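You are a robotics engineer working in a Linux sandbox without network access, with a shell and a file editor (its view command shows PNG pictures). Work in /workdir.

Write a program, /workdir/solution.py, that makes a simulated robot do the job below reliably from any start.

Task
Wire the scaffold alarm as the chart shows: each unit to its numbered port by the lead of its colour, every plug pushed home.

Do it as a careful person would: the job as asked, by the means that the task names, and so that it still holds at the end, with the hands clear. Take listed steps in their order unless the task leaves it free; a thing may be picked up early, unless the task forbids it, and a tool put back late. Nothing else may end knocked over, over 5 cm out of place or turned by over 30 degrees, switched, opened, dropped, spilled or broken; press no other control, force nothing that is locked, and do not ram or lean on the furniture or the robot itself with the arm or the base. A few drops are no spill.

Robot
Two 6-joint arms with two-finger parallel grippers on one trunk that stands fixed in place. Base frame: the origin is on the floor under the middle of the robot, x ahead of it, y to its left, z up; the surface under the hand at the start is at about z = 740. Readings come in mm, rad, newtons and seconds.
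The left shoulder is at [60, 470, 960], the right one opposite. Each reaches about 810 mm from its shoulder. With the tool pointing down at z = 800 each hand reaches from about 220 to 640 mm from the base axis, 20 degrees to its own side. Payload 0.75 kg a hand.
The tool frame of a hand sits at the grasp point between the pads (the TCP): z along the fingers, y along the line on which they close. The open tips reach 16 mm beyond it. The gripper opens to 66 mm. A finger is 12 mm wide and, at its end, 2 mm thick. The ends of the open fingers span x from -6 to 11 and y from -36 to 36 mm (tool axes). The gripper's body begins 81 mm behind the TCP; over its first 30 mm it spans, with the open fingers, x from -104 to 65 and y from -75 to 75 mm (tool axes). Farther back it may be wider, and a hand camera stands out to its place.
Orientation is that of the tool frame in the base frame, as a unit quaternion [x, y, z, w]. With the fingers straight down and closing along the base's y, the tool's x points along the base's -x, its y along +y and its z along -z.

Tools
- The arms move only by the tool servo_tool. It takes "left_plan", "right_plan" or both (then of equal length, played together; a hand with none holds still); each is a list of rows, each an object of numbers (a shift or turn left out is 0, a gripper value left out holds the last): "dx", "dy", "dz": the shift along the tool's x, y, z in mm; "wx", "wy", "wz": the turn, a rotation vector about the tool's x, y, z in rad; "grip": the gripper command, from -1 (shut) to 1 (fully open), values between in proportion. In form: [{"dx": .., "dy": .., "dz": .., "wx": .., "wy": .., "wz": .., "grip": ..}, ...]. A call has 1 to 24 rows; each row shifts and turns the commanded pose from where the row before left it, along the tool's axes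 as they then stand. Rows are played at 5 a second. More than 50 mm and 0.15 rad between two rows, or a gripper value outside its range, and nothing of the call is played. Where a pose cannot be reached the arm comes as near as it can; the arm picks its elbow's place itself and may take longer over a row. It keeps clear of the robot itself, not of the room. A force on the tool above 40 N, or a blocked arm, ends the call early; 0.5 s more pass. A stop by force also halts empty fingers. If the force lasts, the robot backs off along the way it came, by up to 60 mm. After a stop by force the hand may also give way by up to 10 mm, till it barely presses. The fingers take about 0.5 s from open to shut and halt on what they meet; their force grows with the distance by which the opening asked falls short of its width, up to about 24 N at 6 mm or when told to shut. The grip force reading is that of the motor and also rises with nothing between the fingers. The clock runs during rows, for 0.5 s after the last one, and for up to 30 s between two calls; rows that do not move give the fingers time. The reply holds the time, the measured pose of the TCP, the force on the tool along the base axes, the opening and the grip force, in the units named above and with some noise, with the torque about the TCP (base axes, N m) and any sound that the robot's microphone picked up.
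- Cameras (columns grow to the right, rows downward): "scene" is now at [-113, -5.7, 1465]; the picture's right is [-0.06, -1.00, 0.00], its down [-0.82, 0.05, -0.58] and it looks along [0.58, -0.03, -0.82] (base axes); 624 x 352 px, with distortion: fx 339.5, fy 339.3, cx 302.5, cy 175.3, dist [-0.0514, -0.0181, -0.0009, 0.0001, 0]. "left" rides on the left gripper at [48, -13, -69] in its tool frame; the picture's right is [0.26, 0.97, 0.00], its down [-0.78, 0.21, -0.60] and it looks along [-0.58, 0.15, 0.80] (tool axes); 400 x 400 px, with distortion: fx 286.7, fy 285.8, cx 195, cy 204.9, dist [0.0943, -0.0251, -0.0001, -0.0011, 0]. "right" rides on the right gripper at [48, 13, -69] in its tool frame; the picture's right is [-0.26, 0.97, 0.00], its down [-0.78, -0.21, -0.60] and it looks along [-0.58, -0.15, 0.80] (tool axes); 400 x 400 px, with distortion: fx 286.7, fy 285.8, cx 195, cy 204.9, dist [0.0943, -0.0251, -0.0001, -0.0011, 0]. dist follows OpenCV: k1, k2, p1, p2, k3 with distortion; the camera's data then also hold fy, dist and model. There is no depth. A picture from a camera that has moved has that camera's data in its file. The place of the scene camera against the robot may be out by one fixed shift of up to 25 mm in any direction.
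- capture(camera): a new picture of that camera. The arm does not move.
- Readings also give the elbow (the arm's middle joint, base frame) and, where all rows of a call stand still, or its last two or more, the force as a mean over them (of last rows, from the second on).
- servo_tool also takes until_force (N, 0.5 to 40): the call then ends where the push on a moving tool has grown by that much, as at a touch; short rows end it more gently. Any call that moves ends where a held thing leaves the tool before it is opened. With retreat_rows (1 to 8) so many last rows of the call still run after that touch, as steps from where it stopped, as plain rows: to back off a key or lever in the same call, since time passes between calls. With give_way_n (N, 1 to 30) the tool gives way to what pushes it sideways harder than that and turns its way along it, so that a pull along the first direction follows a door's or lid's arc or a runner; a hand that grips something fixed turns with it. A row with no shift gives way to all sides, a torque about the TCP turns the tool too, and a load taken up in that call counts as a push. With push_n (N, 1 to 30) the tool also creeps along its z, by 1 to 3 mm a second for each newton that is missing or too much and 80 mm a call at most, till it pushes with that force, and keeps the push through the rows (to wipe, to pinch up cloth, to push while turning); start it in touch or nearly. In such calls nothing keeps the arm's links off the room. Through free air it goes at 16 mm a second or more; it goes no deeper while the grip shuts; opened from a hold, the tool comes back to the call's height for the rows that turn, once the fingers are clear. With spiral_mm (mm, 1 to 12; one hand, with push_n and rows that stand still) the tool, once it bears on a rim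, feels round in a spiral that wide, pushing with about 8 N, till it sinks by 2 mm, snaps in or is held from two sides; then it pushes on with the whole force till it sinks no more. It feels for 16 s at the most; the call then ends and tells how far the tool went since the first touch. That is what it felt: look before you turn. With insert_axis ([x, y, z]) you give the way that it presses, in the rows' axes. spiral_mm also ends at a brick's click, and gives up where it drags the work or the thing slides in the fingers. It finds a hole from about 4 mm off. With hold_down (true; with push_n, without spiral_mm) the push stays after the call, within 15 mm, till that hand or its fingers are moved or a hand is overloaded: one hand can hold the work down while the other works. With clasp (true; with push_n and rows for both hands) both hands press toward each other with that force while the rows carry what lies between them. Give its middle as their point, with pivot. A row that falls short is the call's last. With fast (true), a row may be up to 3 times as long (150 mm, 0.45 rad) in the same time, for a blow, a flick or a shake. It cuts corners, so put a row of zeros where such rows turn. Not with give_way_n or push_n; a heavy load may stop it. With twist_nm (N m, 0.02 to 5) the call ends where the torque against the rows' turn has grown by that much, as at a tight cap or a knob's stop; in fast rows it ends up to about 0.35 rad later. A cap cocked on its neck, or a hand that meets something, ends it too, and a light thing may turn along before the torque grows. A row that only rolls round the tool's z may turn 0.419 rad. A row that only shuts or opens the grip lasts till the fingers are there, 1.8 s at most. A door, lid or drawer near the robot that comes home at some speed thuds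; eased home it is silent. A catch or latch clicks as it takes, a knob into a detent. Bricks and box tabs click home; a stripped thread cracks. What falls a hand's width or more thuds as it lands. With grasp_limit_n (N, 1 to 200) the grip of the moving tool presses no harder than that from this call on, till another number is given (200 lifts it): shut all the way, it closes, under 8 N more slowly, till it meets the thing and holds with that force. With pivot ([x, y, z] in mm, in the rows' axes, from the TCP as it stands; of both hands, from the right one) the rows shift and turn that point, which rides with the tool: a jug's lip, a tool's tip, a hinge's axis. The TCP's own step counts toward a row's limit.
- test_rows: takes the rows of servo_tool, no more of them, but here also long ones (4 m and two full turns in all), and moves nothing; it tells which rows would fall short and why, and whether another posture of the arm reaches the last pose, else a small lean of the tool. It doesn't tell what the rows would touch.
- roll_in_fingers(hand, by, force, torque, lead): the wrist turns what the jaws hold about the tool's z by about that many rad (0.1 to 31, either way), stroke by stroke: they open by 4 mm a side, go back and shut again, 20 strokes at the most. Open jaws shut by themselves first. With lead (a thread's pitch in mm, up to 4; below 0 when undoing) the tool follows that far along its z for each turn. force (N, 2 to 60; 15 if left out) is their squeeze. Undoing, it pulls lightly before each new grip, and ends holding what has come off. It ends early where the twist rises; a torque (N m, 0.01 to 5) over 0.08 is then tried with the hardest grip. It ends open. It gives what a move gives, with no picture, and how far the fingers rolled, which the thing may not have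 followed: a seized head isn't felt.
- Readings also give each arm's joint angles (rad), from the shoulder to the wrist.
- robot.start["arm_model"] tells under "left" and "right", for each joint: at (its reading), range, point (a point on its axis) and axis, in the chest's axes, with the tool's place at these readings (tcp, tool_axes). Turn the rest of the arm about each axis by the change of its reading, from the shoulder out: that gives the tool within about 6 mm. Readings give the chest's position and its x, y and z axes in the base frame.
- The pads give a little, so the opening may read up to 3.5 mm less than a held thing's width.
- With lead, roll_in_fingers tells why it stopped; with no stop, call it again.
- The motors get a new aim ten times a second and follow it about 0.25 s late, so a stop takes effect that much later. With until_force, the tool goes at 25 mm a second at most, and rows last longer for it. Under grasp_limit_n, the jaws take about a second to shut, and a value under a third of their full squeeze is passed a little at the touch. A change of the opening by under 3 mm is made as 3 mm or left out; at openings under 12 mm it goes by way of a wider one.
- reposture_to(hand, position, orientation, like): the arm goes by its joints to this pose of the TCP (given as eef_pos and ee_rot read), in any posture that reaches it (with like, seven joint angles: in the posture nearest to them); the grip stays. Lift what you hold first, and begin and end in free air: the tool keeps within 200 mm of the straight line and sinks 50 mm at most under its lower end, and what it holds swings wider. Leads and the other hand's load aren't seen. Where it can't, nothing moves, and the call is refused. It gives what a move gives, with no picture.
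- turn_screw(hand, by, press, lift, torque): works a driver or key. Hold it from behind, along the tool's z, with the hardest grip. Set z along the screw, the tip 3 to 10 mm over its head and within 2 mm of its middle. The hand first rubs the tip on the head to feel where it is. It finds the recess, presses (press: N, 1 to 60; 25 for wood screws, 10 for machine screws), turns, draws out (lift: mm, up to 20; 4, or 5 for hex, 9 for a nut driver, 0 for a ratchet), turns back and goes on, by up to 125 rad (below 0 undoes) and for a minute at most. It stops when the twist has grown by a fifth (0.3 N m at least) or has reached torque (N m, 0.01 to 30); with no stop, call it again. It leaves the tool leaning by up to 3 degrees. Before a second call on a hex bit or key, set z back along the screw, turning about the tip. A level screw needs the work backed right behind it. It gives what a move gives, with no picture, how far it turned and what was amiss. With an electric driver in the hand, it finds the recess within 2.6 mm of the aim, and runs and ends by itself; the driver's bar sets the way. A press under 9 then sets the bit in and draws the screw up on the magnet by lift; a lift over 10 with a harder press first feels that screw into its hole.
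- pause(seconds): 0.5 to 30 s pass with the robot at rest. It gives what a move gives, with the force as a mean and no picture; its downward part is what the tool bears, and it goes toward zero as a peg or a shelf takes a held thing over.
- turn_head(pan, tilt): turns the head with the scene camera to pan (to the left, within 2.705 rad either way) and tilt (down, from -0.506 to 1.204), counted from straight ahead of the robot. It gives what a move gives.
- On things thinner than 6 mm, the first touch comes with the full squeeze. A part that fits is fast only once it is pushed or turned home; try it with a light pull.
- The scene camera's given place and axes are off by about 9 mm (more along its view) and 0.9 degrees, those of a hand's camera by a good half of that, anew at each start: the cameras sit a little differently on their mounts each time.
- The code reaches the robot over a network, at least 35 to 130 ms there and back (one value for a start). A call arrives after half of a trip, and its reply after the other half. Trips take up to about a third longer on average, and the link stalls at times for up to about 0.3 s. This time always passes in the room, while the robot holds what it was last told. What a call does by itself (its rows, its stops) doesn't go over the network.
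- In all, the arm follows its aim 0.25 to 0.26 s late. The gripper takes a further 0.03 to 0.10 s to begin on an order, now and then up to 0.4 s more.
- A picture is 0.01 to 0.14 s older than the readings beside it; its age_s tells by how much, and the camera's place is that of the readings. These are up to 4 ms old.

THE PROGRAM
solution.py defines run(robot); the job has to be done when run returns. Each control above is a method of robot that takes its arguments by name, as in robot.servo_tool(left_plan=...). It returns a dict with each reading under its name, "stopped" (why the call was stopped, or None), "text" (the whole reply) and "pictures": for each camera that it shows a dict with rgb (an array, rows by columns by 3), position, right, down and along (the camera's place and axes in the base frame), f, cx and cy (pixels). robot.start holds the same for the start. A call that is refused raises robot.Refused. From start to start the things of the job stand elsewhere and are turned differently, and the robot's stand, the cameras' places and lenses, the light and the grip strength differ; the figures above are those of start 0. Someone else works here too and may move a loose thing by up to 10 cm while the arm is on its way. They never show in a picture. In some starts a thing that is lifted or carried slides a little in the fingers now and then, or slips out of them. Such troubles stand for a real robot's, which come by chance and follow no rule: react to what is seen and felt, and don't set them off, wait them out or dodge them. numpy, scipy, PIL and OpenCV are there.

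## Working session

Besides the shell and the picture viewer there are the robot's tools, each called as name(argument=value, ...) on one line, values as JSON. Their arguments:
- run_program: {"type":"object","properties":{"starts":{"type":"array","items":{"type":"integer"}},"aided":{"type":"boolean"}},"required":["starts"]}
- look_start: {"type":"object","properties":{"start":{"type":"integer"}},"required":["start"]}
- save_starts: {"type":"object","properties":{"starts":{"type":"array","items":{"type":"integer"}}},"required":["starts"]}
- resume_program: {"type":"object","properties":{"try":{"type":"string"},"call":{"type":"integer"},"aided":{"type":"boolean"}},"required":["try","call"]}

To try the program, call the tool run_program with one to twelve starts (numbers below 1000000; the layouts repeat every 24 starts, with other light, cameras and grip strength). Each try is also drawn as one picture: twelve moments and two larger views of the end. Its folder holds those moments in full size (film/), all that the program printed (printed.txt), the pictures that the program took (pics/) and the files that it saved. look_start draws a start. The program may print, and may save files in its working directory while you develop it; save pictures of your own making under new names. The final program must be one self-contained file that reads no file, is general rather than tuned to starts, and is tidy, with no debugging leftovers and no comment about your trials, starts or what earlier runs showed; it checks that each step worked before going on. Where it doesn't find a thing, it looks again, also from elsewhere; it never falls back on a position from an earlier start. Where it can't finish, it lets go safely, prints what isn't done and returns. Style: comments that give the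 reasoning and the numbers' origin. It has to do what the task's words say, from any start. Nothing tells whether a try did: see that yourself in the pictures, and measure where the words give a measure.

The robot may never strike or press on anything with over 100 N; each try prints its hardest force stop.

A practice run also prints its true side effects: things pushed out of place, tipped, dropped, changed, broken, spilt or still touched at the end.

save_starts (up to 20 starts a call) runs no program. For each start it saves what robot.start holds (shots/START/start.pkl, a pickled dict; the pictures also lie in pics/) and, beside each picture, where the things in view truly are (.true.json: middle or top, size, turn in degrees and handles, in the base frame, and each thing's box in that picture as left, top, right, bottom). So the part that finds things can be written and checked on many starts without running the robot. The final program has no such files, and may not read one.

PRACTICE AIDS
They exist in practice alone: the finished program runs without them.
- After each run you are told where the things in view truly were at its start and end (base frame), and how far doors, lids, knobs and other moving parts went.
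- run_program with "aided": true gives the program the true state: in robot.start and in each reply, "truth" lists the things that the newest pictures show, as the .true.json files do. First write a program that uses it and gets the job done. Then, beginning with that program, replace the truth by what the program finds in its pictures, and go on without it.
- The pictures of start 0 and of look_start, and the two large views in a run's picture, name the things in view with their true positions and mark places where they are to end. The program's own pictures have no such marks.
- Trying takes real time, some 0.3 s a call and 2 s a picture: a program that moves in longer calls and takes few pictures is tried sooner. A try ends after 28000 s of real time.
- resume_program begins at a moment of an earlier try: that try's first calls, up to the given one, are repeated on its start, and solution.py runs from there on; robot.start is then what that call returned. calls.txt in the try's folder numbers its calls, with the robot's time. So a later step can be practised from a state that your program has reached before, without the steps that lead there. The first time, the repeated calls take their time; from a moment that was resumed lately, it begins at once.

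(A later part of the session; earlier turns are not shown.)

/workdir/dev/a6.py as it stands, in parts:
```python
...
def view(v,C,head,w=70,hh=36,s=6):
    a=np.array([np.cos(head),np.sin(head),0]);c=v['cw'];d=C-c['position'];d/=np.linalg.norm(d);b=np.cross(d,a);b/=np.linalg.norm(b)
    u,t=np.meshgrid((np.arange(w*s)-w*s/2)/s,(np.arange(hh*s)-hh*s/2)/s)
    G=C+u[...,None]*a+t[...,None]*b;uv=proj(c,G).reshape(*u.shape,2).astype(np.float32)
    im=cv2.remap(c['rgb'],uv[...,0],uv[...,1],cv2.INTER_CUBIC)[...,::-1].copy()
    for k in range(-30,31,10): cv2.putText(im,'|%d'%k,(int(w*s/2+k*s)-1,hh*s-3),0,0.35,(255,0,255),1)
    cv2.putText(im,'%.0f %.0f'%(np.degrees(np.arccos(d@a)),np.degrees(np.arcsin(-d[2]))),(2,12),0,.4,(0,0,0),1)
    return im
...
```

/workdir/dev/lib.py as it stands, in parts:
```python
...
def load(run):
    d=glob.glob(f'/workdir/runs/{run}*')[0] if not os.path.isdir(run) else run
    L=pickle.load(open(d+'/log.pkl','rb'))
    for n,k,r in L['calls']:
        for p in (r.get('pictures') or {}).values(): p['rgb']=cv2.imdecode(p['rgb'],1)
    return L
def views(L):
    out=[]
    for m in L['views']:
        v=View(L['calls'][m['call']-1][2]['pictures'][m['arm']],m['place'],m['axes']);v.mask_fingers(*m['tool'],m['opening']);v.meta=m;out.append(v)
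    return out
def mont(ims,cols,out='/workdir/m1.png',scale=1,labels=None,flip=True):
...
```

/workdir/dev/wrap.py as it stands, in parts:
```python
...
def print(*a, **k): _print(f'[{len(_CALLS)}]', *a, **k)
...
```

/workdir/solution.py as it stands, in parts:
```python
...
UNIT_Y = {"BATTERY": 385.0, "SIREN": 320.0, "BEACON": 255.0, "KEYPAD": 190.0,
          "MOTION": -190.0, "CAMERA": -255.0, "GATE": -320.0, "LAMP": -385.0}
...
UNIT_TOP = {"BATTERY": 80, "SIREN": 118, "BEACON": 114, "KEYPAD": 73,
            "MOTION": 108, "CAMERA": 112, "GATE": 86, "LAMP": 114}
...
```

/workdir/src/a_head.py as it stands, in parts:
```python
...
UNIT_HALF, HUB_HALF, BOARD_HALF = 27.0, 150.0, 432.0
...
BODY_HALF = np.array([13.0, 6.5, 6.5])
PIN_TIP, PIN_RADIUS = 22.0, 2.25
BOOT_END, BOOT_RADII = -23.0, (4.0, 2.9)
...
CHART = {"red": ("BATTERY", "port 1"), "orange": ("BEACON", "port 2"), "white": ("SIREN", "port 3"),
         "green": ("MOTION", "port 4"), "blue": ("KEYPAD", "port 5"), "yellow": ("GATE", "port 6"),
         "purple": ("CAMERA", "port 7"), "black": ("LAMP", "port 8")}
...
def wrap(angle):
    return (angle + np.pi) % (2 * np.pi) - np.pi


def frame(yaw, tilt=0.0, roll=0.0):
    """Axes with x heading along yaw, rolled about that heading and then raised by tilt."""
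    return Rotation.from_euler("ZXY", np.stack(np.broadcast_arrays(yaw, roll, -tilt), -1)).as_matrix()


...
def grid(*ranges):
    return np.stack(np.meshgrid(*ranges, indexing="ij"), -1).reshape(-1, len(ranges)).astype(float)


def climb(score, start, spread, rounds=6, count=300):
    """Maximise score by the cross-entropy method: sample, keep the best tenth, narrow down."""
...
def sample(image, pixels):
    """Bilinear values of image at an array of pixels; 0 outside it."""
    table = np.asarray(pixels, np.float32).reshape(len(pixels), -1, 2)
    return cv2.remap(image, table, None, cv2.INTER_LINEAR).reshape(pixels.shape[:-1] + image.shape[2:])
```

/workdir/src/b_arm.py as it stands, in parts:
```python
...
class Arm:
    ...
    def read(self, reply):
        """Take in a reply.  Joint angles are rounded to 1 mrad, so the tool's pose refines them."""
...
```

View /workdir/m1.png

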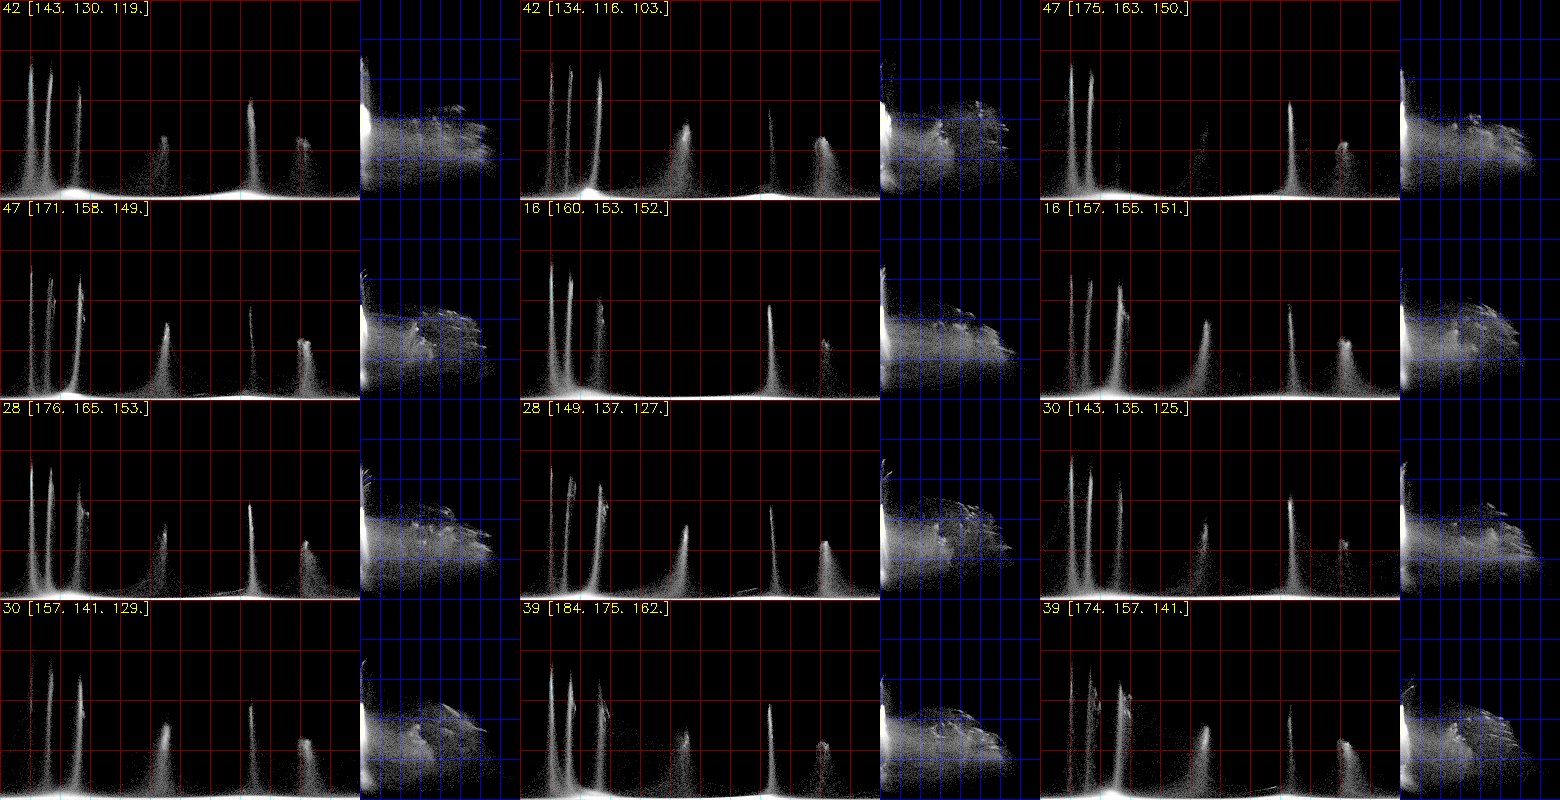

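```bash
cd /workdir; cat > src/d_plugs.py <<'E'


# ---------------------------------------------------------------------------------------------
# Plugs in the hand cameras' pictures

# Hue, its tolerance (degrees) and saturation of the coloured plastics, with the table taken as grey.
HUES = {"red": (1, 11, 1.0), "orange": (21, 11, 0.95), "yellow": (50, 16, 0.85),
        "green": (136, 32, 0.55), "blue": (221, 24, 0.75), "purple": (274, 24, 0.45)}

# The body's twelve edges: the axis each runs along, and the signs of the two faces that meet in it.
EDGE_SIGNS = np.array([np.roll([0, a, b], k) for k in range(3) for a in (-1, 1) for b in (-1, 1)], float)
EDGE_WAYS = 1 - np.abs(EDGE_SIGNS)
EDGE_ROUNDING = 1.5


def paint_maps(view):
    """For each lead's colour, how much each pixel looks like it, from 0 to 1."""
    pixels = view.pixels(grid(np.arange(-250, -10, 5), np.arange(-540, 541, 5), [0]))
    table = sample(view.rgb, pixels)[sample(view.clear, pixels) > 0.99]
    grey = np.median(table if len(table) > 30 else view.rgb[view.clear > 0.99], axis=0)
    red, green, blue = np.moveaxis(cv2.GaussianBlur(view.rgb, (0, 0), 0.6) / grey, -1, 0)
    a, b, light = red - (green + blue) / 2, (green - blue) * 0.866, (red + green + blue) / 3
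    hue, saturation = np.arctan2(b, a), np.hypot(a, b) / (light + 0.1)
    maps = {name: np.minimum(saturation / full, 1) * np.exp(-(wrap(hue - np.radians(own)) / np.radians(width)) ** 4)
            for name, (own, width, full) in HUES.items()}
    # White plastic is about 1.45 times as bright as the table, black 0.35 times.
    maps["white"] = np.clip((light - 0.85) / 0.6, 0, 1) * np.clip(2 - saturation / 0.17, 0, 1)
    maps["black"] = np.clip((0.85 - np.maximum(np.maximum(red, green), blue)) / 0.45, 0, 1) * np.clip(2 - saturation / 0.3, 0, 1)
    return {name: np.float32(image) for name, image in maps.items()}


def unit(vectors):
    return vectors / (np.linalg.norm(vectors, axis=-1, keepdims=True) + 1e-9)


def plug_likeness(view, colour, places, axes):
    """How well plugs of that colour at n places and axes explain the picture: about 1 at best.
    The colour should fill the body and end at its outline, and the boot should be dark."""
    count = len(places)
    eye = ((view.place - places)[:, None] @ axes)
    pixel = np.linalg.norm(eye, axis=-1).mean() / view.focal[0]
    # The outline is probed from both sides, near for sharpness and farther off for reach.
    offsets = np.array([-1, 1])[:, None] * (max(0.6, 1.2 * pixel) + np.array([0, 1.5]))

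    def look(image, points):
        pixels = view.pixels(points.reshape(count, -1, 3) @ axes.transpose(0, 2, 1) + places[:, None])
        return sample(image, pixels).reshape(points.shape[:-1]), sample(view.clear, pixels).reshape(points.shape[:-1])

    def mean(values, seen, weights):
        """A weighted mean in which what is hidden counts as half right."""
        weights = np.broadcast_to(weights, values.shape)
        return ((values * seen + 0.35 * (1 - seen)) * weights).reshape(count, -1).sum(1) / (weights.reshape(count, -1).sum(1) + 1e-6)

    def contrast(image, points, outward, weights):
        values, seen = look(image, points[..., None, None, :] + outward[..., None, None, :] * offsets[..., None])
        return mean(values[..., 0, :] - values[..., 1, :], seen.min(-2), weights[..., None])

    core = BODY_HALF - EDGE_ROUNDING
    middles, lengths = EDGE_SIGNS * core, EDGE_WAYS @ core
    sight = unit(eye - middles)
    across = np.cross(EDGE_WAYS, sight)
    outward = unit(across) * np.sign((across * EDGE_SIGNS).sum(-1, keepdims=True))
    # An edge is on the outline when just one of its faces is turned to the camera.
    on_outline = (sight * EDGE_SIGNS > 0).sum(-1) == 1
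    points = (middles + outward * EDGE_ROUNDING)[:, :, None] + (EDGE_WAYS * core)[:, None] * np.linspace(-0.9, 0.9, 5)[:, None]
    weights = on_outline * lengths * np.linalg.norm(across, axis=-1)
    outline = contrast(view.paint[colour], points, outward[:, :, None], weights[..., None])
    inside = np.broadcast_to(grid([-5, 0, 5, 9], [-3, 3], [-1, 4]), (count, 16, 3))
    filling = mean(*look(view.paint[colour], inside), 1.0)

    # The boot, as far as the body doesn't hide it, against the pin at the other end.
    along = np.linspace(BOOT_END + 1.5, -BODY_HALF[0] - 2, 4)
    radii = np.interp(along, [BOOT_END, -BODY_HALF[0]], BOOT_RADII[::-1])
    sides = unit(np.cross(X, eye))[:, None] * np.array([-1, 1])[:, None]
    slope = np.abs(eye[:, :, 1:]).max(-1) / np.maximum(eye[:, :, 0] - BOOT_END, 1e-3)
    shown = np.clip((slope * (-BODY_HALF[0] - along) - 4.5) / 2, 0.02, 1)
    spine = np.broadcast_to(np.outer(along, X), (count, 4, 3))
    boot = contrast(view.paint["black"], spine[:, :, None] + sides * radii[:, None, None], sides, shown[..., None])
    ends = mean(*look(view.paint["black"], spine), shown) - mean(*look(view.paint["black"], Z - spine), 1.0)
    return 0.65 * outline + 0.2 * filling + 0.15 * boot + 0.15 * ends


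class Plug:
    """A plug as last seen: the middle of its body, its axes (x towards the pin) and the likeness."""

    def __init__(self, colour, place, axes, likeness):
        self.colour, self.place, self.axes, self.likeness = colour, place, axes, likeness
        self.yaw = np.arctan2(axes[1, 0], axes[0, 0])


def lying(values):
    """Places and axes of plugs from x, y, yaw, pitch, roll and their clearance over the table."""
    axes = frame(values[:, 2]) @ Rotation.from_euler("YX", values[:, 3:5] * [-1, 1]).as_matrix()
    height = np.abs(axes[:, 2]) @ (BODY_HALF - EDGE_ROUNDING) + EDGE_ROUNDING + np.abs(values[:, 5])
    return np.column_stack([values[:, :2], height]), axes


def fit_lying(view, colour, spot):
    """The plug that best explains the picture near spot.  Most lie flat; a cord under one lifts
    or tips it, which is only believed where it fits clearly better."""
    def score(values):
        return plug_likeness(view, colour, *lying(values)) - np.abs(values[:, 3:]) @ [0.08, 0.04, 0.006]

    tries = grid(spot[0] + np.array([-4, 0, 4]), spot[1] + np.array([-4, 0, 4]), np.arange(0, 6.28, 0.314), [0], [0], [0])
    values = score(tries)
    if values.max() < 0.3:
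        return None
    best, _ = climb(score, tries[values.argmax()], [2.5, 2.5, 0.15, 0.05, 0.1, 0.5], 6, 150)
    places, axes = lying(best[None])
    return Plug(colour, places[0], axes[0], plug_likeness(view, colour, places, axes)[0])


def find_lying(view, colour, farthest=400.0):
    """The plugs of that colour that lie on the table within farthest of the camera."""
    pitch = 1.5
    xs, ys = np.arange(-330, 80, pitch), view.place[1] + np.arange(-farthest, farthest, pitch)
    points = grid(xs, ys, [7]).reshape(len(xs), -1, 3)
    pixels = view.pixels(points)
    flat = sample(view.paint[colour], pixels)

    def opened(width):
        return cv2.morphologyEx(flat, cv2.MORPH_OPEN, cv2.getStructuringElement(cv2.MORPH_ELLIPSE, (int(width / pitch) | 1,) * 2))

    # What is wider than a cord and narrower than two bodies, and isn't on the row's board.
    blobs = cv2.GaussianBlur((opened(8) - opened(30)) * sample(view.clear, pixels), (0, 0), 4 / pitch)
    blobs[(np.linalg.norm(points - view.place, axis=-1) > farthest)
          | ((points[..., 0] > -8) & (np.abs(points[..., 1]) < BOARD_HALF))] = 0
    found = []
    for _ in range(5):
        peak = np.unravel_index(blobs.argmax(), blobs.shape)
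        if blobs[peak] < 0.25:
            break
        plug = fit_lying(view, colour, points[peak])
        blobs[np.linalg.norm(points - points[peak], axis=-1) < 14] = 0
        if plug and plug.likeness > 0.4 and all(np.linalg.norm(plug.place - other.place) > 11 for other in found):
            found.append(plug)
    return found
E
cat >> dev/lib.py <<'E'
def draw(im,view,place,axes,col=(255,0,255),s=1):
    C=grid([-1,1],[-1,1],[-1,1])*BODY_HALF
    P=(view.pixels(np.vstack([C,[[13,0,0],[22,0,0],[-13,0,0],[-23,0,0]]])@axes.T+place)+0.5)*s-0.5
    for i,j in [(i,j) for i in range(8) for j in range(i) if bin(i^j).count('1')==1]+[(8,9)]:
        cv2.line(im,tuple((P[i]*16).astype(int).tolist()),tuple((P[j]*16).astype(int).tolist()),col,1,cv2.LINE_AA,4)
E
cat > dev/t3.py <<'E'
exec(open('dev/lib.py').read())
for r in sys.argv[1:]:
    V=views(load('010_start'+r));A=[];t=time.time()
    for i in list(range(7,15))+list(range(22,30)):
        v=V[i];v.paint=paint_maps(v)
        for c in CHART:
            for p in find_lying(v,c): p.i=i;p.d=np.linalg.norm(p.place-v.place);p.seen=sample(v.clear,v.pixels(p.place+grid([-1,1],[-1,1],[-1,1])*BODY_HALF@p.axes.T)).mean();A.append(p)
    print('start',r,time.time()-t)
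    for c in CHART:
        B=sorted([p for p in A if p.colour==c],key=lambda p:-p.likeness)
        while B:
            G=[p for p in B if np.linalg.norm(p.place-B[0].place)<15];B=[p for p in B if p not in G];p0=G[0]
            print(c,p0.place.round(1),round(np.degrees(p0.yaw)),'|',' '.join(f'{p.i}:{p.likeness:.2f}/{p.seen:.1f}({np.linalg.norm(p.place-p0.place):.0f},{np.degrees(wrap(p.yaw-p0.yaw)):.0f})' for p in G))
E
python3 dev/t3.py 42 16
```

```text
start 42 17.461891174316406
red [-120.7  427.3    6.7] 92 | 9:0.97/1.0(0,0) 10:0.93/1.0(1,1) 11:0.83/1.0(1,-1) 12:0.77/1.0(2,0)
red [-110.8   63.5    6.8] -89 | 22:0.94/1.0(0,0) 7:0.91/1.0(3,1) 14:0.85/1.0(2,3) 13:0.84/1.0(3,3) 8:0.84/1.0(3,3) 29:0.63/1.0(2,-2) 28:0.63/1.0(3,-2) 28:0.54/1.0(14,-3)
orange [-34.6 404.3   8.1] 92 | 9:0.97/1.0(0,0) 10:0.79/0.9(1,-2) 11:0.50/0.4(4,154)
orange [-49.9  40.4   7. ] -91 | 7:0.94/1.0(0,0) 22:0.91/1.0(3,-2) 13:0.88/1.0(2,3) 8:0.83/1.0(1,2) 29:0.65/1.0(2,-2) 28:0.64/1.0(2,-3)
orange [-42.   74.1   6.9] 66 | 13:0.49/0.5(0,0) 8:0.46/1.0(11,29)
orange [-34.9 368.    9.5] -89 | 9:0.45/1.0(0,0)
white [-180.8  483.     7.2] 88 | 10:0.96/1.0(0,0) 11:0.73/1.0(2,7) 12:0.72/1.0(2,7) 11:0.49/1.0(10,-176) 12:0.43/1.0(13,-174)
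white [-196.2  118.     8. ] -95 | 8:0.84/1.0(0,0) 7:0.82/0.8(1,2) 22:0.80/1.0(3,-0) 14:0.74/1.0(1,-3) 29:0.57/1.0(5,-170) 22:0.56/1.0(11,9) 13:0.44/0.4(9,4)
white [-199.9  136.8    7.7] -86 | 29:0.61/1.0(0,0)
white [-211.4 -279.7    7.6] 51 | 23:0.40/0.2(0,0)
green [-150.2 -429.7    6.7] -88 | 25:1.00/1.0(0,0) 24:0.87/0.5(1,-1) 26:0.86/1.0(3,-2) 27:0.84/1.0(2,-0)
green [-159.2  -66.     6.9] 94 | 22:0.91/1.0(0,0) 28:0.88/1.0(2,-4) 23:0.87/1.0(2,-3) 29:0.86/1.0(1,-3) 7:0.83/1.0(4,-3) 13:0.69/1.0(4,-179) 13:0.67/1.0(13,174) 14:0.66/1.0(10,177)
green [-154.2  -91.5    7.6] 105 | 14:0.52/1.0(0,0)
blue [-170.1  380.5    7.2] 82 | 9:1.04/1.0(0,0) 11:0.89/1.0(1,2) 12:0.81/1.0(3,4) 10:0.68/1.0(2,169)
blue [-228.5   18.1    7.3] 89 | 23:0.84/1.0(0,0) 8:0.74/0.5(5,172) 28:0.57/0.5(4,-1) 7:0.45/0.4(6,-60)
yellow [-206.5  -47.3    7.7] 89 | 23:0.89/1.0(0,0) 22:0.82/0.8(1,0) 7:0.74/1.0(3,-3) 28:0.73/0.6(1,5) 13:0.67/1.0(11,176) 14:0.66/0.8(9,175) 14:0.55/0.5(5,-120) 28:0.53/0.5(11,-117) 13:0.53/1.0(11,-3)
yellow [-209.6 -411.7    8.2] -94 | 27:0.83/1.0(0,0) 24:0.80/0.5(4,4) 25:0.53/0.5(9,121)
yellow [-210.6  -83.6    7.6] -98 | 23:0.59/0.8(0,0)
yellow [-204.2  -62.1    7.3] 101 | 14:0.49/0.9(0,0)
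yellow [-202.2 -365.2    7.8] 89 | 27:0.48/1.0(0,0) 26:0.41/0.9(7,-4)
purple [ -67.2 -421.9    6.7] -95 | 24:1.07/1.0(0,0) 25:1.02/1.0(1,-1) 27:0.67/0.5(2,1)
purple [-34.1 -59.4   6.9] 84 | 7:0.98/1.0(0,0) 22:0.94/1.0(3,0) 23:0.91/1.0(3,0) 14:0.77/1.0(4,-170) 13:0.75/1.0(5,-170) 28:0.73/0.6(5,-10) 28:0.59/0.5(8,104)
purple [ -67.4 -382.2    6.8] 95 | 25:0.46/1.0(0,0)
purple [ -22.  -143.8    9.5] 174 | 23:0.41/0.4(0,0)
black [-165.5   -3.2    8.6] 96 | 22:0.98/1.0(0,0) 29:0.85/1.0(2,-0) 7:0.85/1.0(5,-1) 14:0.83/1.0(5,-0) 28:0.82/1.0(6,-0) 23:0.78/1.0(2,175) 13:0.64/1.0(7,168) 13:0.63/1.0(10,168)
black [-135.8 -364.2    6.6] -86 | 25:0.94/1.0(0,0) 24:0.91/1.0(1,1) 27:0.79/1.0(3,-1) 26:0.73/1.0(3,1) 26:0.60/1.0(12,166)
black [-156.   -38.4    7.3] 84 | 13:0.66/1.0(0,0) 13:0.65/1.0(13,-168) 28:0.63/1.0(7,-155)
black [-153.  -145.5    9. ] 97 | 24:0.65/1.0(0,0) 14:0.63/1.0(12,164) 14:0.61/1.0(7,-6) 7:0.60/1.0(11,-179) 29:0.56/0.8(13,156) 28:0.56/1.0(14,-30)
black [-133.2 -348.7    7.8] 80 | 27:0.64/1.0(0,0)
black [-263.4  244.1    7.5] 100 | 8:0.64/0.6(0,0)
black [-140.9  -97.5    9.6] -66 | 13:0.63/1.0(0,0)
black [-152.5 -269.7    7.7] 87 | 24:0.63/1.0(0,0)
black [-256.8  546.8    9.2] -66 | 12:0.62/1.0(0,0)
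black [-265.1  183.6    7.4] 50 | 8:0.62/0.9(0,0)
black [-261.2  611.2    8. ] -107 | 11:0.59/1.0(0,0)
black [-143.  -314.4    7.7] 105 | 25:0.59/1.0(0,0)
black [-266.8  -74.1    7.2] -102 | 22:0.58/1.0(0,0)
black [-264.   104.8    6.8] -92 | 7:0.58/0.5(0,0)
black [-265.1  226.3    7.3] 107 | 8:0.58/0.8(0,0) 8:0.55/0.8(11,4)
black [-263.9  346.     7.1] 100 | 9:0.57/1.0(0,0)
black [-147.7 -180.7    8.1] -73 | 24:0.57/1.0(0,0)
black [-142.2 -292.8    8. ] -53 | 27:0.55/1.0(0,0)
black [-265.8  -93.2    8. ] -98 | 22:0.50/0.8(0,0)
black [-169.5  346.8    8.7] -76 | 12:0.49/1.0(0,0)
black [-144.6 -126.3    7.1] -72 | 14:0.48/1.0(0,0)
black [-166.7  365.1    8.3] 87 | 12:0.48/1.0(0,0)
black [-266.5  448.3    8.2] -109 | 10:0.47/0.3(0,0)
black [-262.1  372.7    8.9] 98 | 9:0.47/1.0(0,0)
black [-146.6 -415.2    9.4] -99 | 27:0.47/1.0(0,0) 26:0.41/1.0(3,-155)
black [-270.8  322.     7.6] 163 | 9:0.46/0.5(0,0)
black [-264.3  481.9    7.3] 98 | 10:0.44/1.0(0,0)
black [-175.1  464.1    8.3] 93 | 12:0.44/1.0(0,0) 11:0.42/1.0(4,-0)
black [-155.1  -84.7    8. ] -105 | 28:0.43/1.0(0,0)
black [-108.4   91.     7.6] -103 | 7:0.40/1.0(0,0)
start 16 17.359116792678833
red [-119.1   82.8    6.6] -93 | 7:0.95/1.0(0,0) 8:0.90/1.0(3,2) 13:0.86/1.0(3,3) 14:0.86/1.0(2,1) 22:0.81/1.0(4,-2) 29:0.64/1.0(6,-177) 28:0.62/1.0(5,-175)
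red [-104.2  446.1    8.1] 89 | 10:0.95/1.0(0,0) 11:0.89/1.0(2,-3) 12:0.79/1.0(2,-4) 9:0.74/0.5(2,-2)
red [-117.9  100.5    6.6] -96 | 28:0.51/1.0(0,0)
orange [-41.  411.7   7.3] 84 | 9:0.96/1.0(0,0) 10:0.90/1.0(1,-1)
orange [-83.   50.1   7. ] -97 | 7:0.91/1.0(0,0) 13:0.85/1.0(3,5) 14:0.84/0.9(3,4) 8:0.81/1.0(3,2) 22:0.78/1.0(4,-3) 29:0.62/1.0(5,-174) 28:0.61/1.0(4,-177) 28:0.53/1.0(8,-1) 29:0.53/1.0(7,-1)
orange [-76.8  88.7   8.1] 76 | 8:0.47/1.0(0,0) 13:0.41/1.0(2,-5)
orange [-43.6 375.5   9.5] -95 | 9:0.47/1.0(0,0)
white [-146.1  492.8    7. ] 83 | 10:0.94/1.0(0,0) 11:0.78/1.0(3,5) 12:0.64/1.0(3,5)
white [-192.9  134.1    7.8] -98 | 9:0.83/1.0(0,0) 8:0.79/1.0(2,-1) 14:0.71/0.5(2,1) 7:0.68/0.5(3,2) 22:0.59/1.0(1,-170) 29:0.52/1.0(2,-167) 22:0.51/1.0(12,8)
white [-188.3  309.4    7.6] 118 | 11:0.46/0.5(0,0)
white [-207.4  207.7    7.4] 110 | 12:0.45/0.5(0,0)
white [-198.1  148.2    7.6] -134 | 29:0.42/1.0(0,0)
green [ -29.8 -138.1    7.6] 81 | 22:0.98/0.9(0,0) 23:0.91/1.0(1,1) 24:0.86/1.0(1,0) 7:0.86/1.0(3,6) 14:0.71/1.0(1,-179)
green [ -59.2 -500.6    6.7] -94 | 25:0.98/1.0(0,0) 27:0.81/0.8(3,5) 27:0.56/0.7(14,-127)
green [ -60.2 -463.3    7.4] 91 | 25:0.42/1.0(0,0)
blue [-153.5  375.1    7.2] 84 | 9:1.00/1.0(0,0) 10:0.92/1.0(1,1) 11:0.89/1.0(2,1) 12:0.77/1.0(2,2)
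blue [-189.7   13.5    7.2] -96 | 7:0.96/1.0(0,0) 22:0.93/1.0(3,0) 8:0.87/1.0(3,-2) 13:0.84/1.0(4,-2) 14:0.77/0.6(3,-1) 23:0.71/1.0(1,-168) 29:0.68/1.0(2,-171) 28:0.64/1.0(4,-172) 28:0.51/1.0(11,-15)
blue [-187.2  102.6    7.4] -101 | 22:0.45/1.0(0,0)
yellow [-177.9  -49.3    6.6] 87 | 22:0.89/1.0(0,0) 23:0.83/1.0(1,0) 29:0.82/1.0(2,1) 7:0.81/1.0(3,0) 28:0.78/1.0(1,2) 14:0.65/1.0(13,6) 14:0.64/1.0(6,177) 13:0.57/1.0(2,1) 29:0.44/1.0(15,-158)
yellow [-197.3 -411.7    8.1] -96 | 26:0.83/1.0(0,0) 25:0.80/1.0(1,4) 27:0.78/1.0(1,-2) 24:0.76/0.5(2,-1)
yellow [-175.8  -71.7    6.9] 101 | 13:0.52/1.0(0,0)
yellow [-176.8  -97.4    8.7] -102 | 23:0.50/1.0(0,0)
purple [ -38.5 -435.     7. ] -93 | 24:1.04/1.0(0,0) 25:0.97/1.0(0,-0)
purple [-26.1 -71.1   6.6] 89 | 22:0.98/1.0(0,0) 7:0.93/1.0(3,0) 23:0.90/1.0(1,-3) 13:0.84/1.0(3,-172) 14:0.83/1.0(2,-5) 28:0.72/0.8(1,-5) 29:0.52/0.4(5,-16)
purple [ -97.2 -239.4    7.9] 113 | 23:0.58/1.0(0,0)
purple [ -89.6 -274.6    7.8] 90 | 25:0.57/1.0(0,0) 23:0.54/1.0(6,-161) 24:0.53/1.0(7,-160)
purple [ -92.3 -253.8    8.2] 111 | 24:0.51/1.0(0,0)
black [-110.   -51.5    6.6] 92 | 7:0.91/1.0(0,0) 14:0.84/1.0(2,-1) 13:0.83/1.0(5,1) 23:0.80/1.0(3,3) 22:0.72/1.0(1,1) 28:0.69/1.0(2,-177) 29:0.64/1.0(3,4) 13:0.63/1.0(8,-168) 28:0.59/1.0(13,164) 22:0.53/1.0(12,-162)
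black [ -94.2 -414.     6.7] -88 | 25:0.78/1.0(0,0) 27:0.75/1.0(7,-2) 24:0.72/1.0(1,0) 27:0.62/1.0(6,5) 26:0.56/0.6(4,10) 26:0.49/0.7(10,-167)
black [-263.5  243.8    7.1] 101 | 8:0.62/0.5(0,0)
black [-261.4  102.7    7.7] 98 | 7:0.61/0.5(0,0) 7:0.48/0.8(13,-111)
black [-263.5  -91.     7.8] -100 | 22:0.61/0.7(0,0)
black [-264.3  609.5    7.5] 106 | 11:0.61/1.0(0,0)
black [-261.6  185.4    8.1] -96 | 8:0.61/0.8(0,0)
black [ -89.9 -250.1    7.2] 104 | 27:0.60/0.9(0,0)
black [ -95.8 -393.7   11.9] -91 | 27:0.59/1.0(0,0) 26:0.49/0.8(6,167)
black [-263.2 -241.4    7.5] -96 | 23:0.59/0.5(0,0)
black [-141.9  473.3    8.8] 87 | 12:0.59/1.0(0,0) 11:0.48/1.0(6,-4)
black [-264.7  -67.2    7.3] 106 | 22:0.55/1.0(0,0)
black [-262.5 -380.7    7.7] -99 | 24:0.55/1.0(0,0)
black [-263.4 -493.5    7.2] -101 | 25:0.54/1.0(0,0)
black [-105.5  -86.9    6.7] -83 | 13:0.54/1.0(0,0) 14:0.47/1.0(5,-163)
black [-265.6  487.7    7.6] -96 | 10:0.54/0.7(0,0) 10:0.52/1.0(11,-163)
black [ -99.  -359.2    6.8] -57 | 26:0.53/1.0(0,0)
black [-264.4  383.4    7.3] 100 | 9:0.50/1.0(0,0) 9:0.43/0.9(13,31)
black [-264.   360.6    7.4] 98 | 9:0.50/1.0(0,0)
black [-265.9 -363.7    6.8] -38 | 24:0.50/1.0(0,0)
black [-149.8  363.     9.2] 89 | 12:0.49/1.0(0,0) 11:0.41/1.0(11,159)
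black [-115.9 -225.6    6.9] -77 | 28:0.49/0.5(0,0)
black [-108.6  -67.1    7.4] -64 | 29:0.49/1.0(0,0)
black [-268.2  216.5    7.3] 124 | 8:0.48/0.8(0,0)
black [-151.1  345.4    8.6] -76 | 12:0.47/1.0(0,0)
black [-261.9   78.     7.5] 95 | 7:0.47/1.0(0,0)
black [-29.  -92.    6.5] -155 | 29:0.46/0.5(0,0)
black [ -34.8 -147.5    7.3] 79 | 28:0.46/0.4(0,0)
black [-97.7 435.5   7.1] -111 | 9:0.42/1.0(0,0)
black [-191.5 -402.9    7.2] -94 | 26:0.42/1.0(0,0)
black [-79.4  72.3   6.6] 144 | 14:0.42/0.6(0,0)
black [-274.2 -225.5    6.6] 140 | 23:0.41/0.8(0,0)
```

```bash
cd /workdir; python3 - <<'E'
exec(open('dev/lib.py').read())
ims=[]
for r,i in (('42',24),('42',27),('16',25),('42',11)):
    v=views(load('010_start'+r))[i];v.paint=paint_maps(v)
    im=cv2.resize(v.rgb,None,fx=1,fy=1).astype(np.uint8).copy()
    for c in ('black','white'):
        for p in find_lying(v,c): draw(im,v,p.place,p.axes)
    ims+=[im,v.paint['black']*255,v.paint['white']*255]
mont([ims[i] for i in (0,3,6,9,1,4,7,10,2,5,8,11)],4)
E
```

```text
(no output)
```

View /workdir/m1.png

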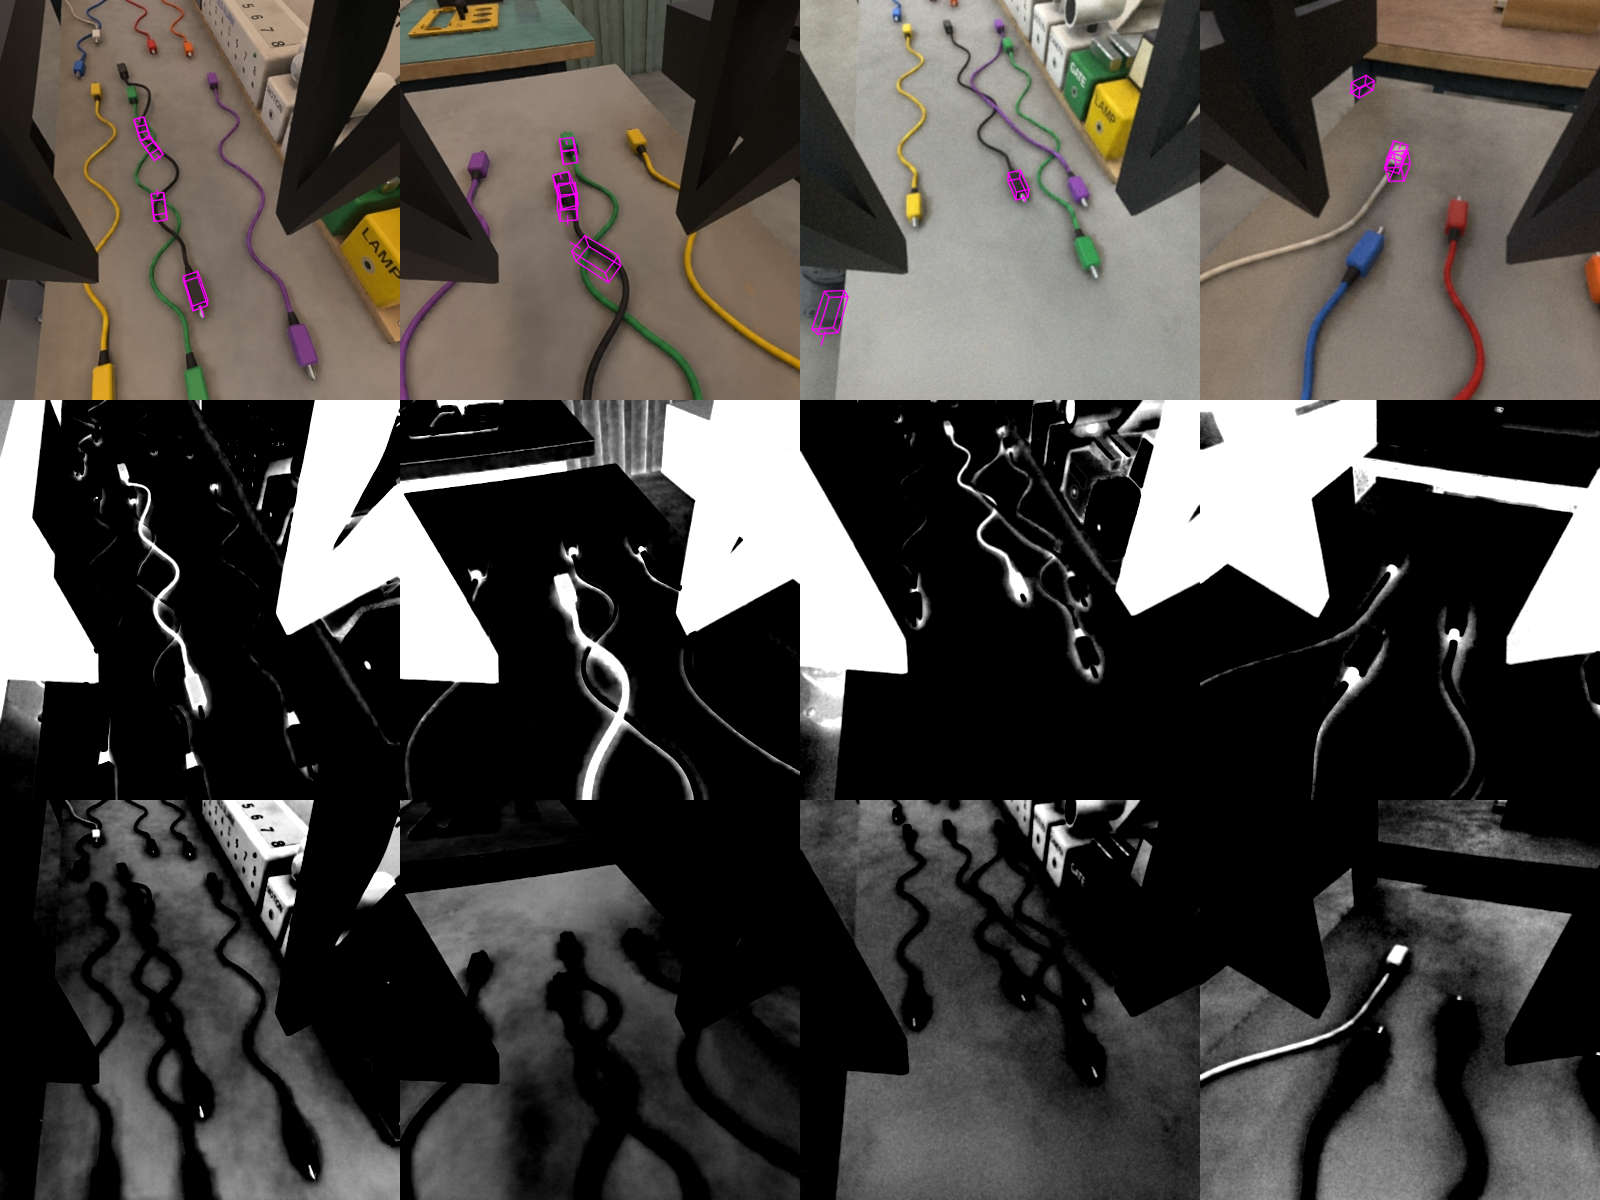

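```bash
cd /workdir; cat > dev/t4.py <<'E'
exec(open('dev/lib.py').read())
S={}
for r in ('42','47','16','28','30','39'):
    V=views(load('010_start'+r))
    for i in list(range(7,15))+list(range(22,30)):
        v=V[i];v.paint=paint_maps(v)
        px=v.pixels(grid(np.arange(-250,-10,5),np.arange(-540,541,5),[0]));g=np.median(sample(v.rgb,px)[sample(v.clear,px)>.99],0);n=v.rgb/g
        for c in ('black','white','blue'):
            for p in find_lying(v,c,280):
                if p.likeness<0.8: continue
                e=(v.place-p.place)@p.axes
                def at(k,P):
                    q=v.pixels(np.array(P,float)@p.axes.T+p.place);S.setdefault(c+' '+k,[]).append(np.median(sample(n,q).max(-1) if c!='white' else sample(n,q).mean(-1)))
                at('top',grid([-8,0,8],[-2,2],[6.5]))
                if abs(e[1])>60: at('side',grid([-8,0,8],[6.5*np.sign(e[1])],[-2,2]))
                if abs(e[0])>60: at('end',grid([13*np.sign(e[0])],[-4,4],[3]))
                at('boot',grid([-17,-19,-21],[0],[2]));at('pin',grid([17,19],[0],[1]))
                at('halo',grid([-8,0,8],[8.5*np.sign(e[1])],[-6.5]))
for k,v in S.items(): print(k,len(v),np.percentile(v,[2,15,50,85,98]))
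E
python3 dev/t4.py
```

```text
white top 6 [1.46 1.49 1.57 1.67 1.69]
white boot 6 [0.03 0.23 0.32 0.33 0.34]
white pin 6 [0.09 0.68 1.06 1.17 1.2 ]
white halo 6 [0.53 0.56 0.65 0.72 0.75]
blue top 22 [1.25 1.29 1.35 1.44 1.49]
blue end 19 [0.84 0.91 1.01 1.09 1.17]
blue boot 22 [0.12 0.28 0.32 0.36 0.4 ]
blue pin 22 [0.44 1.16 1.31 1.39 1.5 ]
blue halo 22 [0.54 0.56 0.62 0.75 0.82]
white end 4 [1.1  1.13 1.2  1.25 1.28]
black top 10 [0.33 0.35 0.41 0.43 0.47]
black end 9 [0.13 0.14 0.17 0.19 0.25]
black boot 10 [0.21 0.28 0.3  0.34 0.37]
black pin 10 [0.48 0.62 1.26 1.42 1.64]
black halo 10 [0.68 0.72 0.78 0.82 0.84]
blue side 5 [0.76 0.8  0.84 0.9  0.94]
```

```bash
cd /workdir; python3 - <<'E'
s=open('src/d_plugs.py').read()
s=s.replace('''    # White plastic is about 1.45 times as bright as the table, black 0.35 times.
    maps["white"] = np.clip((light - 0.85) / 0.6, 0, 1)''','''    # White plastic is 1.0 to 1.6 times as bright as the table, black 0.15 to 0.45 times, and the
    # shade round any plug 0.55 to 0.8 times.
    maps["white"] = np.clip((light - 0.8) / 0.55, 0, 1)''')
s=s.replace("np.clip((0.85 - np.maximum(np.maximum(red, green), blue)) / 0.45, 0, 1)","np.clip((0.68 - np.maximum(np.maximum(red, green), blue)) / 0.27, 0, 1)")
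old=s[s.index("    # The boot, as far as"):s.index("class Plug:")]
new='''    def shown(along):
        """How far points on the axis are clear of the body, which hides its farther end."""
        slope = np.abs(eye[:, :, 1:]).max(-1) / np.maximum((along - eye[:, :, 0]) * np.sign(along), 1e-3)
        return np.clip((slope * (np.abs(along) - BODY_HALF[0]) - 4.5) / 2, 0.02, 1)

    def brightness(along):
        spine = np.broadcast_to(np.outer(along, X), (count, len(along), 3))
        values, seen = look(view.paint["light"], spine)
        return (values * seen * shown(along)).sum(1) / (shown(along).sum(1) + 0.5)

    # The dark boot and the bright pin tell the ends apart.
    along = np.linspace(BOOT_END + 1.5, -BODY_HALF[0] - 2, 4)
    radii = np.interp(along, [BOOT_END, -BODY_HALF[0]], BOOT_RADII[::-1])
    sides = unit(np.cross(X, eye))[:, None] * np.array([-1, 1])[:, None]
    points = np.outer(along, X)[:, None] + sides * radii[:, None, None]
    boot = contrast(view.paint["black"], points, sides, shown(along)[..., None, None][..., 0])
    ends = brightness(np.linspace(BODY_HALF[0] + 2, PIN_TIP - 2, 3)) - brightness(along)
    return 0.65 * outline + 0.15 * filling + 0.15 * boot + 0.12 * ends


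'''
s=s.replace(old,new.replace("[..., None, None][..., 0]","[..., None]"))
s=s.replace('''    return {name: np.float32(image)''','''    maps["light"] = maps["white"] - maps["black"]
    return {name: np.float32(image)''')
old=s[s.index("    tries = grid(spot[0]"):s.index("def find_lying")]
new='''    near = np.arange(-6, 7, 4)
    tries = grid(spot[0] + near, spot[1] + near, np.arange(0, 6.28, 0.35), [0], [0], [0])
    values = score(tries)
    if values.max() < 0.3:
        return None
    # The body looks the same from both ends, so both ways round are tried.
    other_way = np.cos(tries[:, 2] - tries[values.argmax(), 2]) < 0
    best, _ = max((climb(score, tries[start], [2.5, 2.5, 0.15, 0.05, 0.1, 0.5], 6, 120)
                   for start in (values.argmax(), (values * other_way).argmax())), key=lambda fit: fit[1])
    places, axes = lying(best[None])
    return Plug(colour, places[0], axes[0], plug_likeness(view, colour, places, axes)[0])


'''
s=s.replace(old,new)
s=s.replace('''def find_lying(view, colour, farthest=400.0):
    """The plugs of that colour that lie on the table within farthest of the camera."""
    pitch = 1.5
''','''def sight_range(view):
    """How far off plugs are told well: seen from 33 degrees above, and 9 pixels wide."""
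    return min(1.85 * view.place[2], 410.0)


def find_lying(view, colour):
    """The plugs of that colour that lie on the table within sight."""
    pitch, farthest = 1.5, sight_range(view)
''').replace("np.arange(-330, 80, pitch), view.place[1] + np.arange(-farthest, farthest, pitch)","np.arange(-300, 80, pitch), view.place[1] + np.arange(-0.85 * farthest, 0.85 * farthest, pitch)")
open('src/d_plugs.py','w').write(s)
s=open('dev/t3.py').read()
s=s.replace("            print(c,p0","            if p0.likeness>0.5: print(c,p0")
open('dev/t3.py','w').write(s)
E
python3 dev/t3.py 42 47 | cut -c1-170
```

```text
start 42 19.77730917930603
red [-120.8  427.4    6.7] 93 | 9:0.97/1.0(0,0) 10:0.89/1.0(1,0) 11:0.79/1.0(1,-1)
red [-111.    63.4    6.7] -89 | 22:0.93/1.0(0,0) 7:0.86/1.0(3,1) 8:0.78/1.0(3,1) 13:0.77/1.0(3,3) 14:0.77/1.0(3,3) 29:0.67/1.0(2,-2)
orange [-34.1 404.1   6.8] 88 | 9:0.96/1.0(0,0) 10:0.77/0.9(1,1) 11:0.45/0.2(2,180)
orange [-49.9  40.4   7. ] -90 | 7:0.91/1.0(0,0) 22:0.89/1.0(3,-3) 13:0.80/1.0(2,3) 8:0.79/1.0(1,-1) 29:0.69/1.0(2,-5)
white [-180.5  482.8    7.1] 88 | 10:0.94/1.0(0,0) 11:0.67/1.0(2,6)
white [-195.8  119.7    8.7] -95 | 8:0.82/1.0(0,0) 7:0.81/0.8(2,4) 22:0.79/1.0(4,1) 14:0.71/1.0(4,-2) 9:0.68/1.0(1,1) 13:0.46/0.2(6,28)
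green [-150.4 -429.9    7.1] -89 | 25:1.01/1.0(0,0) 24:0.86/0.5(1,-1) 26:0.82/1.0(3,-1) 27:0.70/1.0(4,-11)
green [-159.2  -66.1    7. ] 95 | 22:0.90/1.0(0,0) 29:0.86/1.0(2,-3) 23:0.84/1.0(2,-3) 28:0.80/1.0(2,-5) 7:0.77/1.0(4,-4)
blue [-170.1  380.5    7.5] 81 | 9:1.02/1.0(0,0) 11:0.90/1.0(1,1) 10:0.79/1.0(1,-1) 12:0.74/1.0(3,4)
blue [-229.2   21.4    6.8] -99 | 23:0.80/1.0(0,0) 8:0.65/0.5(3,-2) 7:0.57/0.4(4,-0)
yellow [-206.5  -45.7    7.3] 90 | 23:0.82/1.0(0,0) 22:0.80/0.8(1,1) 7:0.74/1.0(4,-2) 28:0.64/0.6(2,4) 14:0.58/0.9(6,172) 28:0.45/0.5(10,-126)
yellow [-213.  -411.     7.1] -91 | 24:0.78/0.5(0,0) 27:0.74/1.0(3,-4) 25:0.69/0.7(1,2) 27:0.54/1.0(13,-12)
yellow [-210.7  -83.7    7.5] -100 | 23:0.53/0.8(0,0)
purple [ -67.2 -421.9    6.7] -94 | 24:1.10/1.0(0,0) 25:1.00/1.0(1,-2) 27:0.59/0.5(1,10)
purple [-38.1 -59.9   7.9] 82 | 22:0.96/1.0(0,0) 7:0.96/1.0(4,4) 23:0.87/1.0(3,4) 28:0.65/0.6(1,-8)
black [-136.3 -363.9    6.8] -86 | 24:1.04/1.0(0,0) 25:0.99/1.0(2,0) 27:0.89/1.0(5,-1) 26:0.82/1.0(3,-0)
black [-165.5   -2.5    7.3] 96 | 22:1.03/1.0(0,0) 23:0.93/1.0(1,-1) 29:0.93/1.0(3,-0) 7:0.85/1.0(4,-0) 14:0.80/1.0(3,1)
black [-162.3  -23.7    7.8] 99 | 28:0.70/1.0(0,0)
black [-155.4  -52.6    7. ] -84 | 14:0.61/1.0(0,0)
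black [-151.9 -272.8    6.8] 87 | 25:0.59/1.0(0,0)
black [-265.1  185.     7.3] 53 | 8:0.58/0.9(0,0)
black [-267.3  -73.7    7. ] -103 | 22:0.57/1.0(0,0)
black [-264.7  345.3    7. ] 103 | 9:0.56/1.0(0,0)
black [-262.7  325.9    8.8] -100 | 9:0.55/0.8(0,0)
black [-151.9 -147.     8.1] 87 | 24:0.54/1.0(0,0) 7:0.50/1.0(10,-169)
black [-265.4  232.5    6.8] 107 | 8:0.54/0.8(0,0)
black [-268.5  101.6    7.2] 23 | 7:0.54/0.4(0,0)
black [-266.8  212.9    7.2] 112 | 8:0.51/0.8(0,0)
black [-265.3  450.4    8.3] -111 | 10:0.51/0.4(0,0)
black [-193.3  145.3    8.4] -91 | 14:0.50/0.5(0,0)
start 47 19.779207229614258
red [-112.6  402.4    6.9] 95 | 9:0.99/1.0(0,0) 10:0.93/1.0(1,0) 11:0.85/1.0(1,-1) 12:0.76/1.0(2,-2)
red [-100.4   39.3    7.1] -90 | 22:0.93/1.0(0,0) 7:0.91/1.0(1,2) 8:0.84/1.0(1,2) 14:0.81/1.0(1,2) 13:0.80/1.0(2,4) 23:0.66/1.0(1,-2) 29:0.64/1.0(2,-1)
orange [-27.5 410.7   6.7] 86 | 9:1.03/1.0(0,0) 10:0.92/1.0(1,1)
orange [-59.4  48.2   6.9] -94 | 7:0.99/1.0(0,0) 8:0.85/1.0(2,1) 22:0.84/1.0(2,-4) 13:0.83/1.0(1,4) 14:0.51/0.2(1,2)
white [-212.3  408.5    7.7] 95 | 9:0.88/0.5(0,0) 12:0.62/1.0(1,6) 11:0.47/0.2(5,-25)
white [-206.2   44.9    8.5] -92 | 8:0.79/1.0(0,0) 22:0.76/0.8(2,2) 7:0.67/0.5(2,-2) 29:0.48/0.5(4,-166) 13:0.46/0.2(8,34)
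green [ -47.6 -479.2    7.1] -83 | 25:1.00/1.0(0,0)
green [-154.4 -134.6    7.2] 113 | 23:0.89/1.0(0,0) 7:0.89/1.0(1,3) 28:0.86/1.0(1,-1) 29:0.80/0.8(1,2) 24:0.78/1.0(1,-1) 22:0.69/0.5(1,2)
blue [-90.7 471.3   6.7] 78 | 10:0.99/1.0(0,0) 11:0.81/1.0(2,0)
blue [-183.7  118.4    7.3] -104 | 14:0.92/1.0(0,0) 8:0.90/1.0(1,1) 7:0.83/0.8(1,0) 22:0.81/1.0(1,-1) 9:0.79/1.0(2,1) 13:0.71/0.5(1,0)
yellow [-223.1  -93.2    6.8] 97 | 22:0.96/1.0(0,0) 29:0.83/0.9(2,1) 24:0.52/1.0(14,9)
yellow [-195.2 -456.8    7.9] -86 | 25:0.83/0.7(0,0) 26:0.76/1.0(1,-3)
purple [ -37.  -393.9    7.2] -85 | 24:1.08/1.0(0,0) 25:0.97/1.0(1,-4) 26:0.63/0.4(2,2)
purple [-52.4 -30.1   7.1] 91 | 22:1.01/1.0(0,0) 7:0.97/1.0(1,3) 23:0.86/1.0(1,-2) 14:0.77/1.0(1,-1) 8:0.72/1.0(2,3) 29:0.62/0.7(1,1)
black [-91.3 -79.6   7.3] 91 | 7:1.01/1.0(0,0) 22:0.97/1.0(2,-0) 23:0.95/1.0(6,2) 28:0.83/1.0(4,-0) 29:0.82/1.0(2,1)
black [ -67.8 -443.9    8.2] -86 | 25:0.90/1.0(0,0) 24:0.79/0.6(2,-1)
black [-270.1  -98.5    7.6] 148 | 22:0.62/0.4(0,0)
black [-263.2   50.8    9.5] -94 | 7:0.57/0.7(0,0)
black [-262.6 -241.4    7.4] -99 | 23:0.56/0.5(0,0)
black [ -84.7 -361.9    6.7] -59 | 27:0.55/0.6(0,0)
black [-265.    93.1    7.3] 100 | 7:0.54/0.8(0,0) 7:0.45/0.9(14,-60)
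black [-263.7 -388.2    7. ] -104 | 24:0.52/0.5(0,0)
black [-265.1  198.8    7. ] -100 | 8:0.52/0.9(0,0)
black [-106.5  385.1    8. ] -104 | 11:0.51/1.0(0,0) 9:0.41/1.0(5,-0)
```

```bash
cd /workdir
cat > build.sh <<'E'
#!/bin/bash
cd /workdir
if [ "$1" = dev ]; then cat src/*.py $2 dev/wrap.py > solution.py; else cat src/*.py | grep -v '#dbg$' > solution.py; fi
python3 -m py_compile solution.py && wc -l solution.py
E
python3 - <<'E'
exec(open('dev/lib.py').read())
ims=[]
L=load('010_start39');V=views(L)
def box(im,v,lo,hi,col=(0,255,255)):
    C=np.where(grid([0,1],[0,1],[0,1])>0,hi,lo);P=(v.pixels(C)+.5)*2-.5
    if (P<-50).any(): return
    for i,j in [(i,j) for i in range(8) for j in range(i) if bin(i^j).count('1')==1]:
        cv2.line(im,tuple((P[i]*16).astype(int).tolist()),tuple((P[j]*16).astype(int).tolist()),col,1,cv2.LINE_AA,4)
for i in (1,3,10,16,18,25):
    v=V[i];im=cv2.resize(v.rgb,None,fx=2,fy=2).astype(np.uint8).copy()
    for n,y in UNIT_Y.items(): box(im,v,[0,y-27,14],[55,y+27,UNIT_TOP[n]])
    ims.append(im[200:,:] if i not in(10,25) else im[200:])
mont(ims,3,scale=0.66)
E
```

```text
(no output)
```

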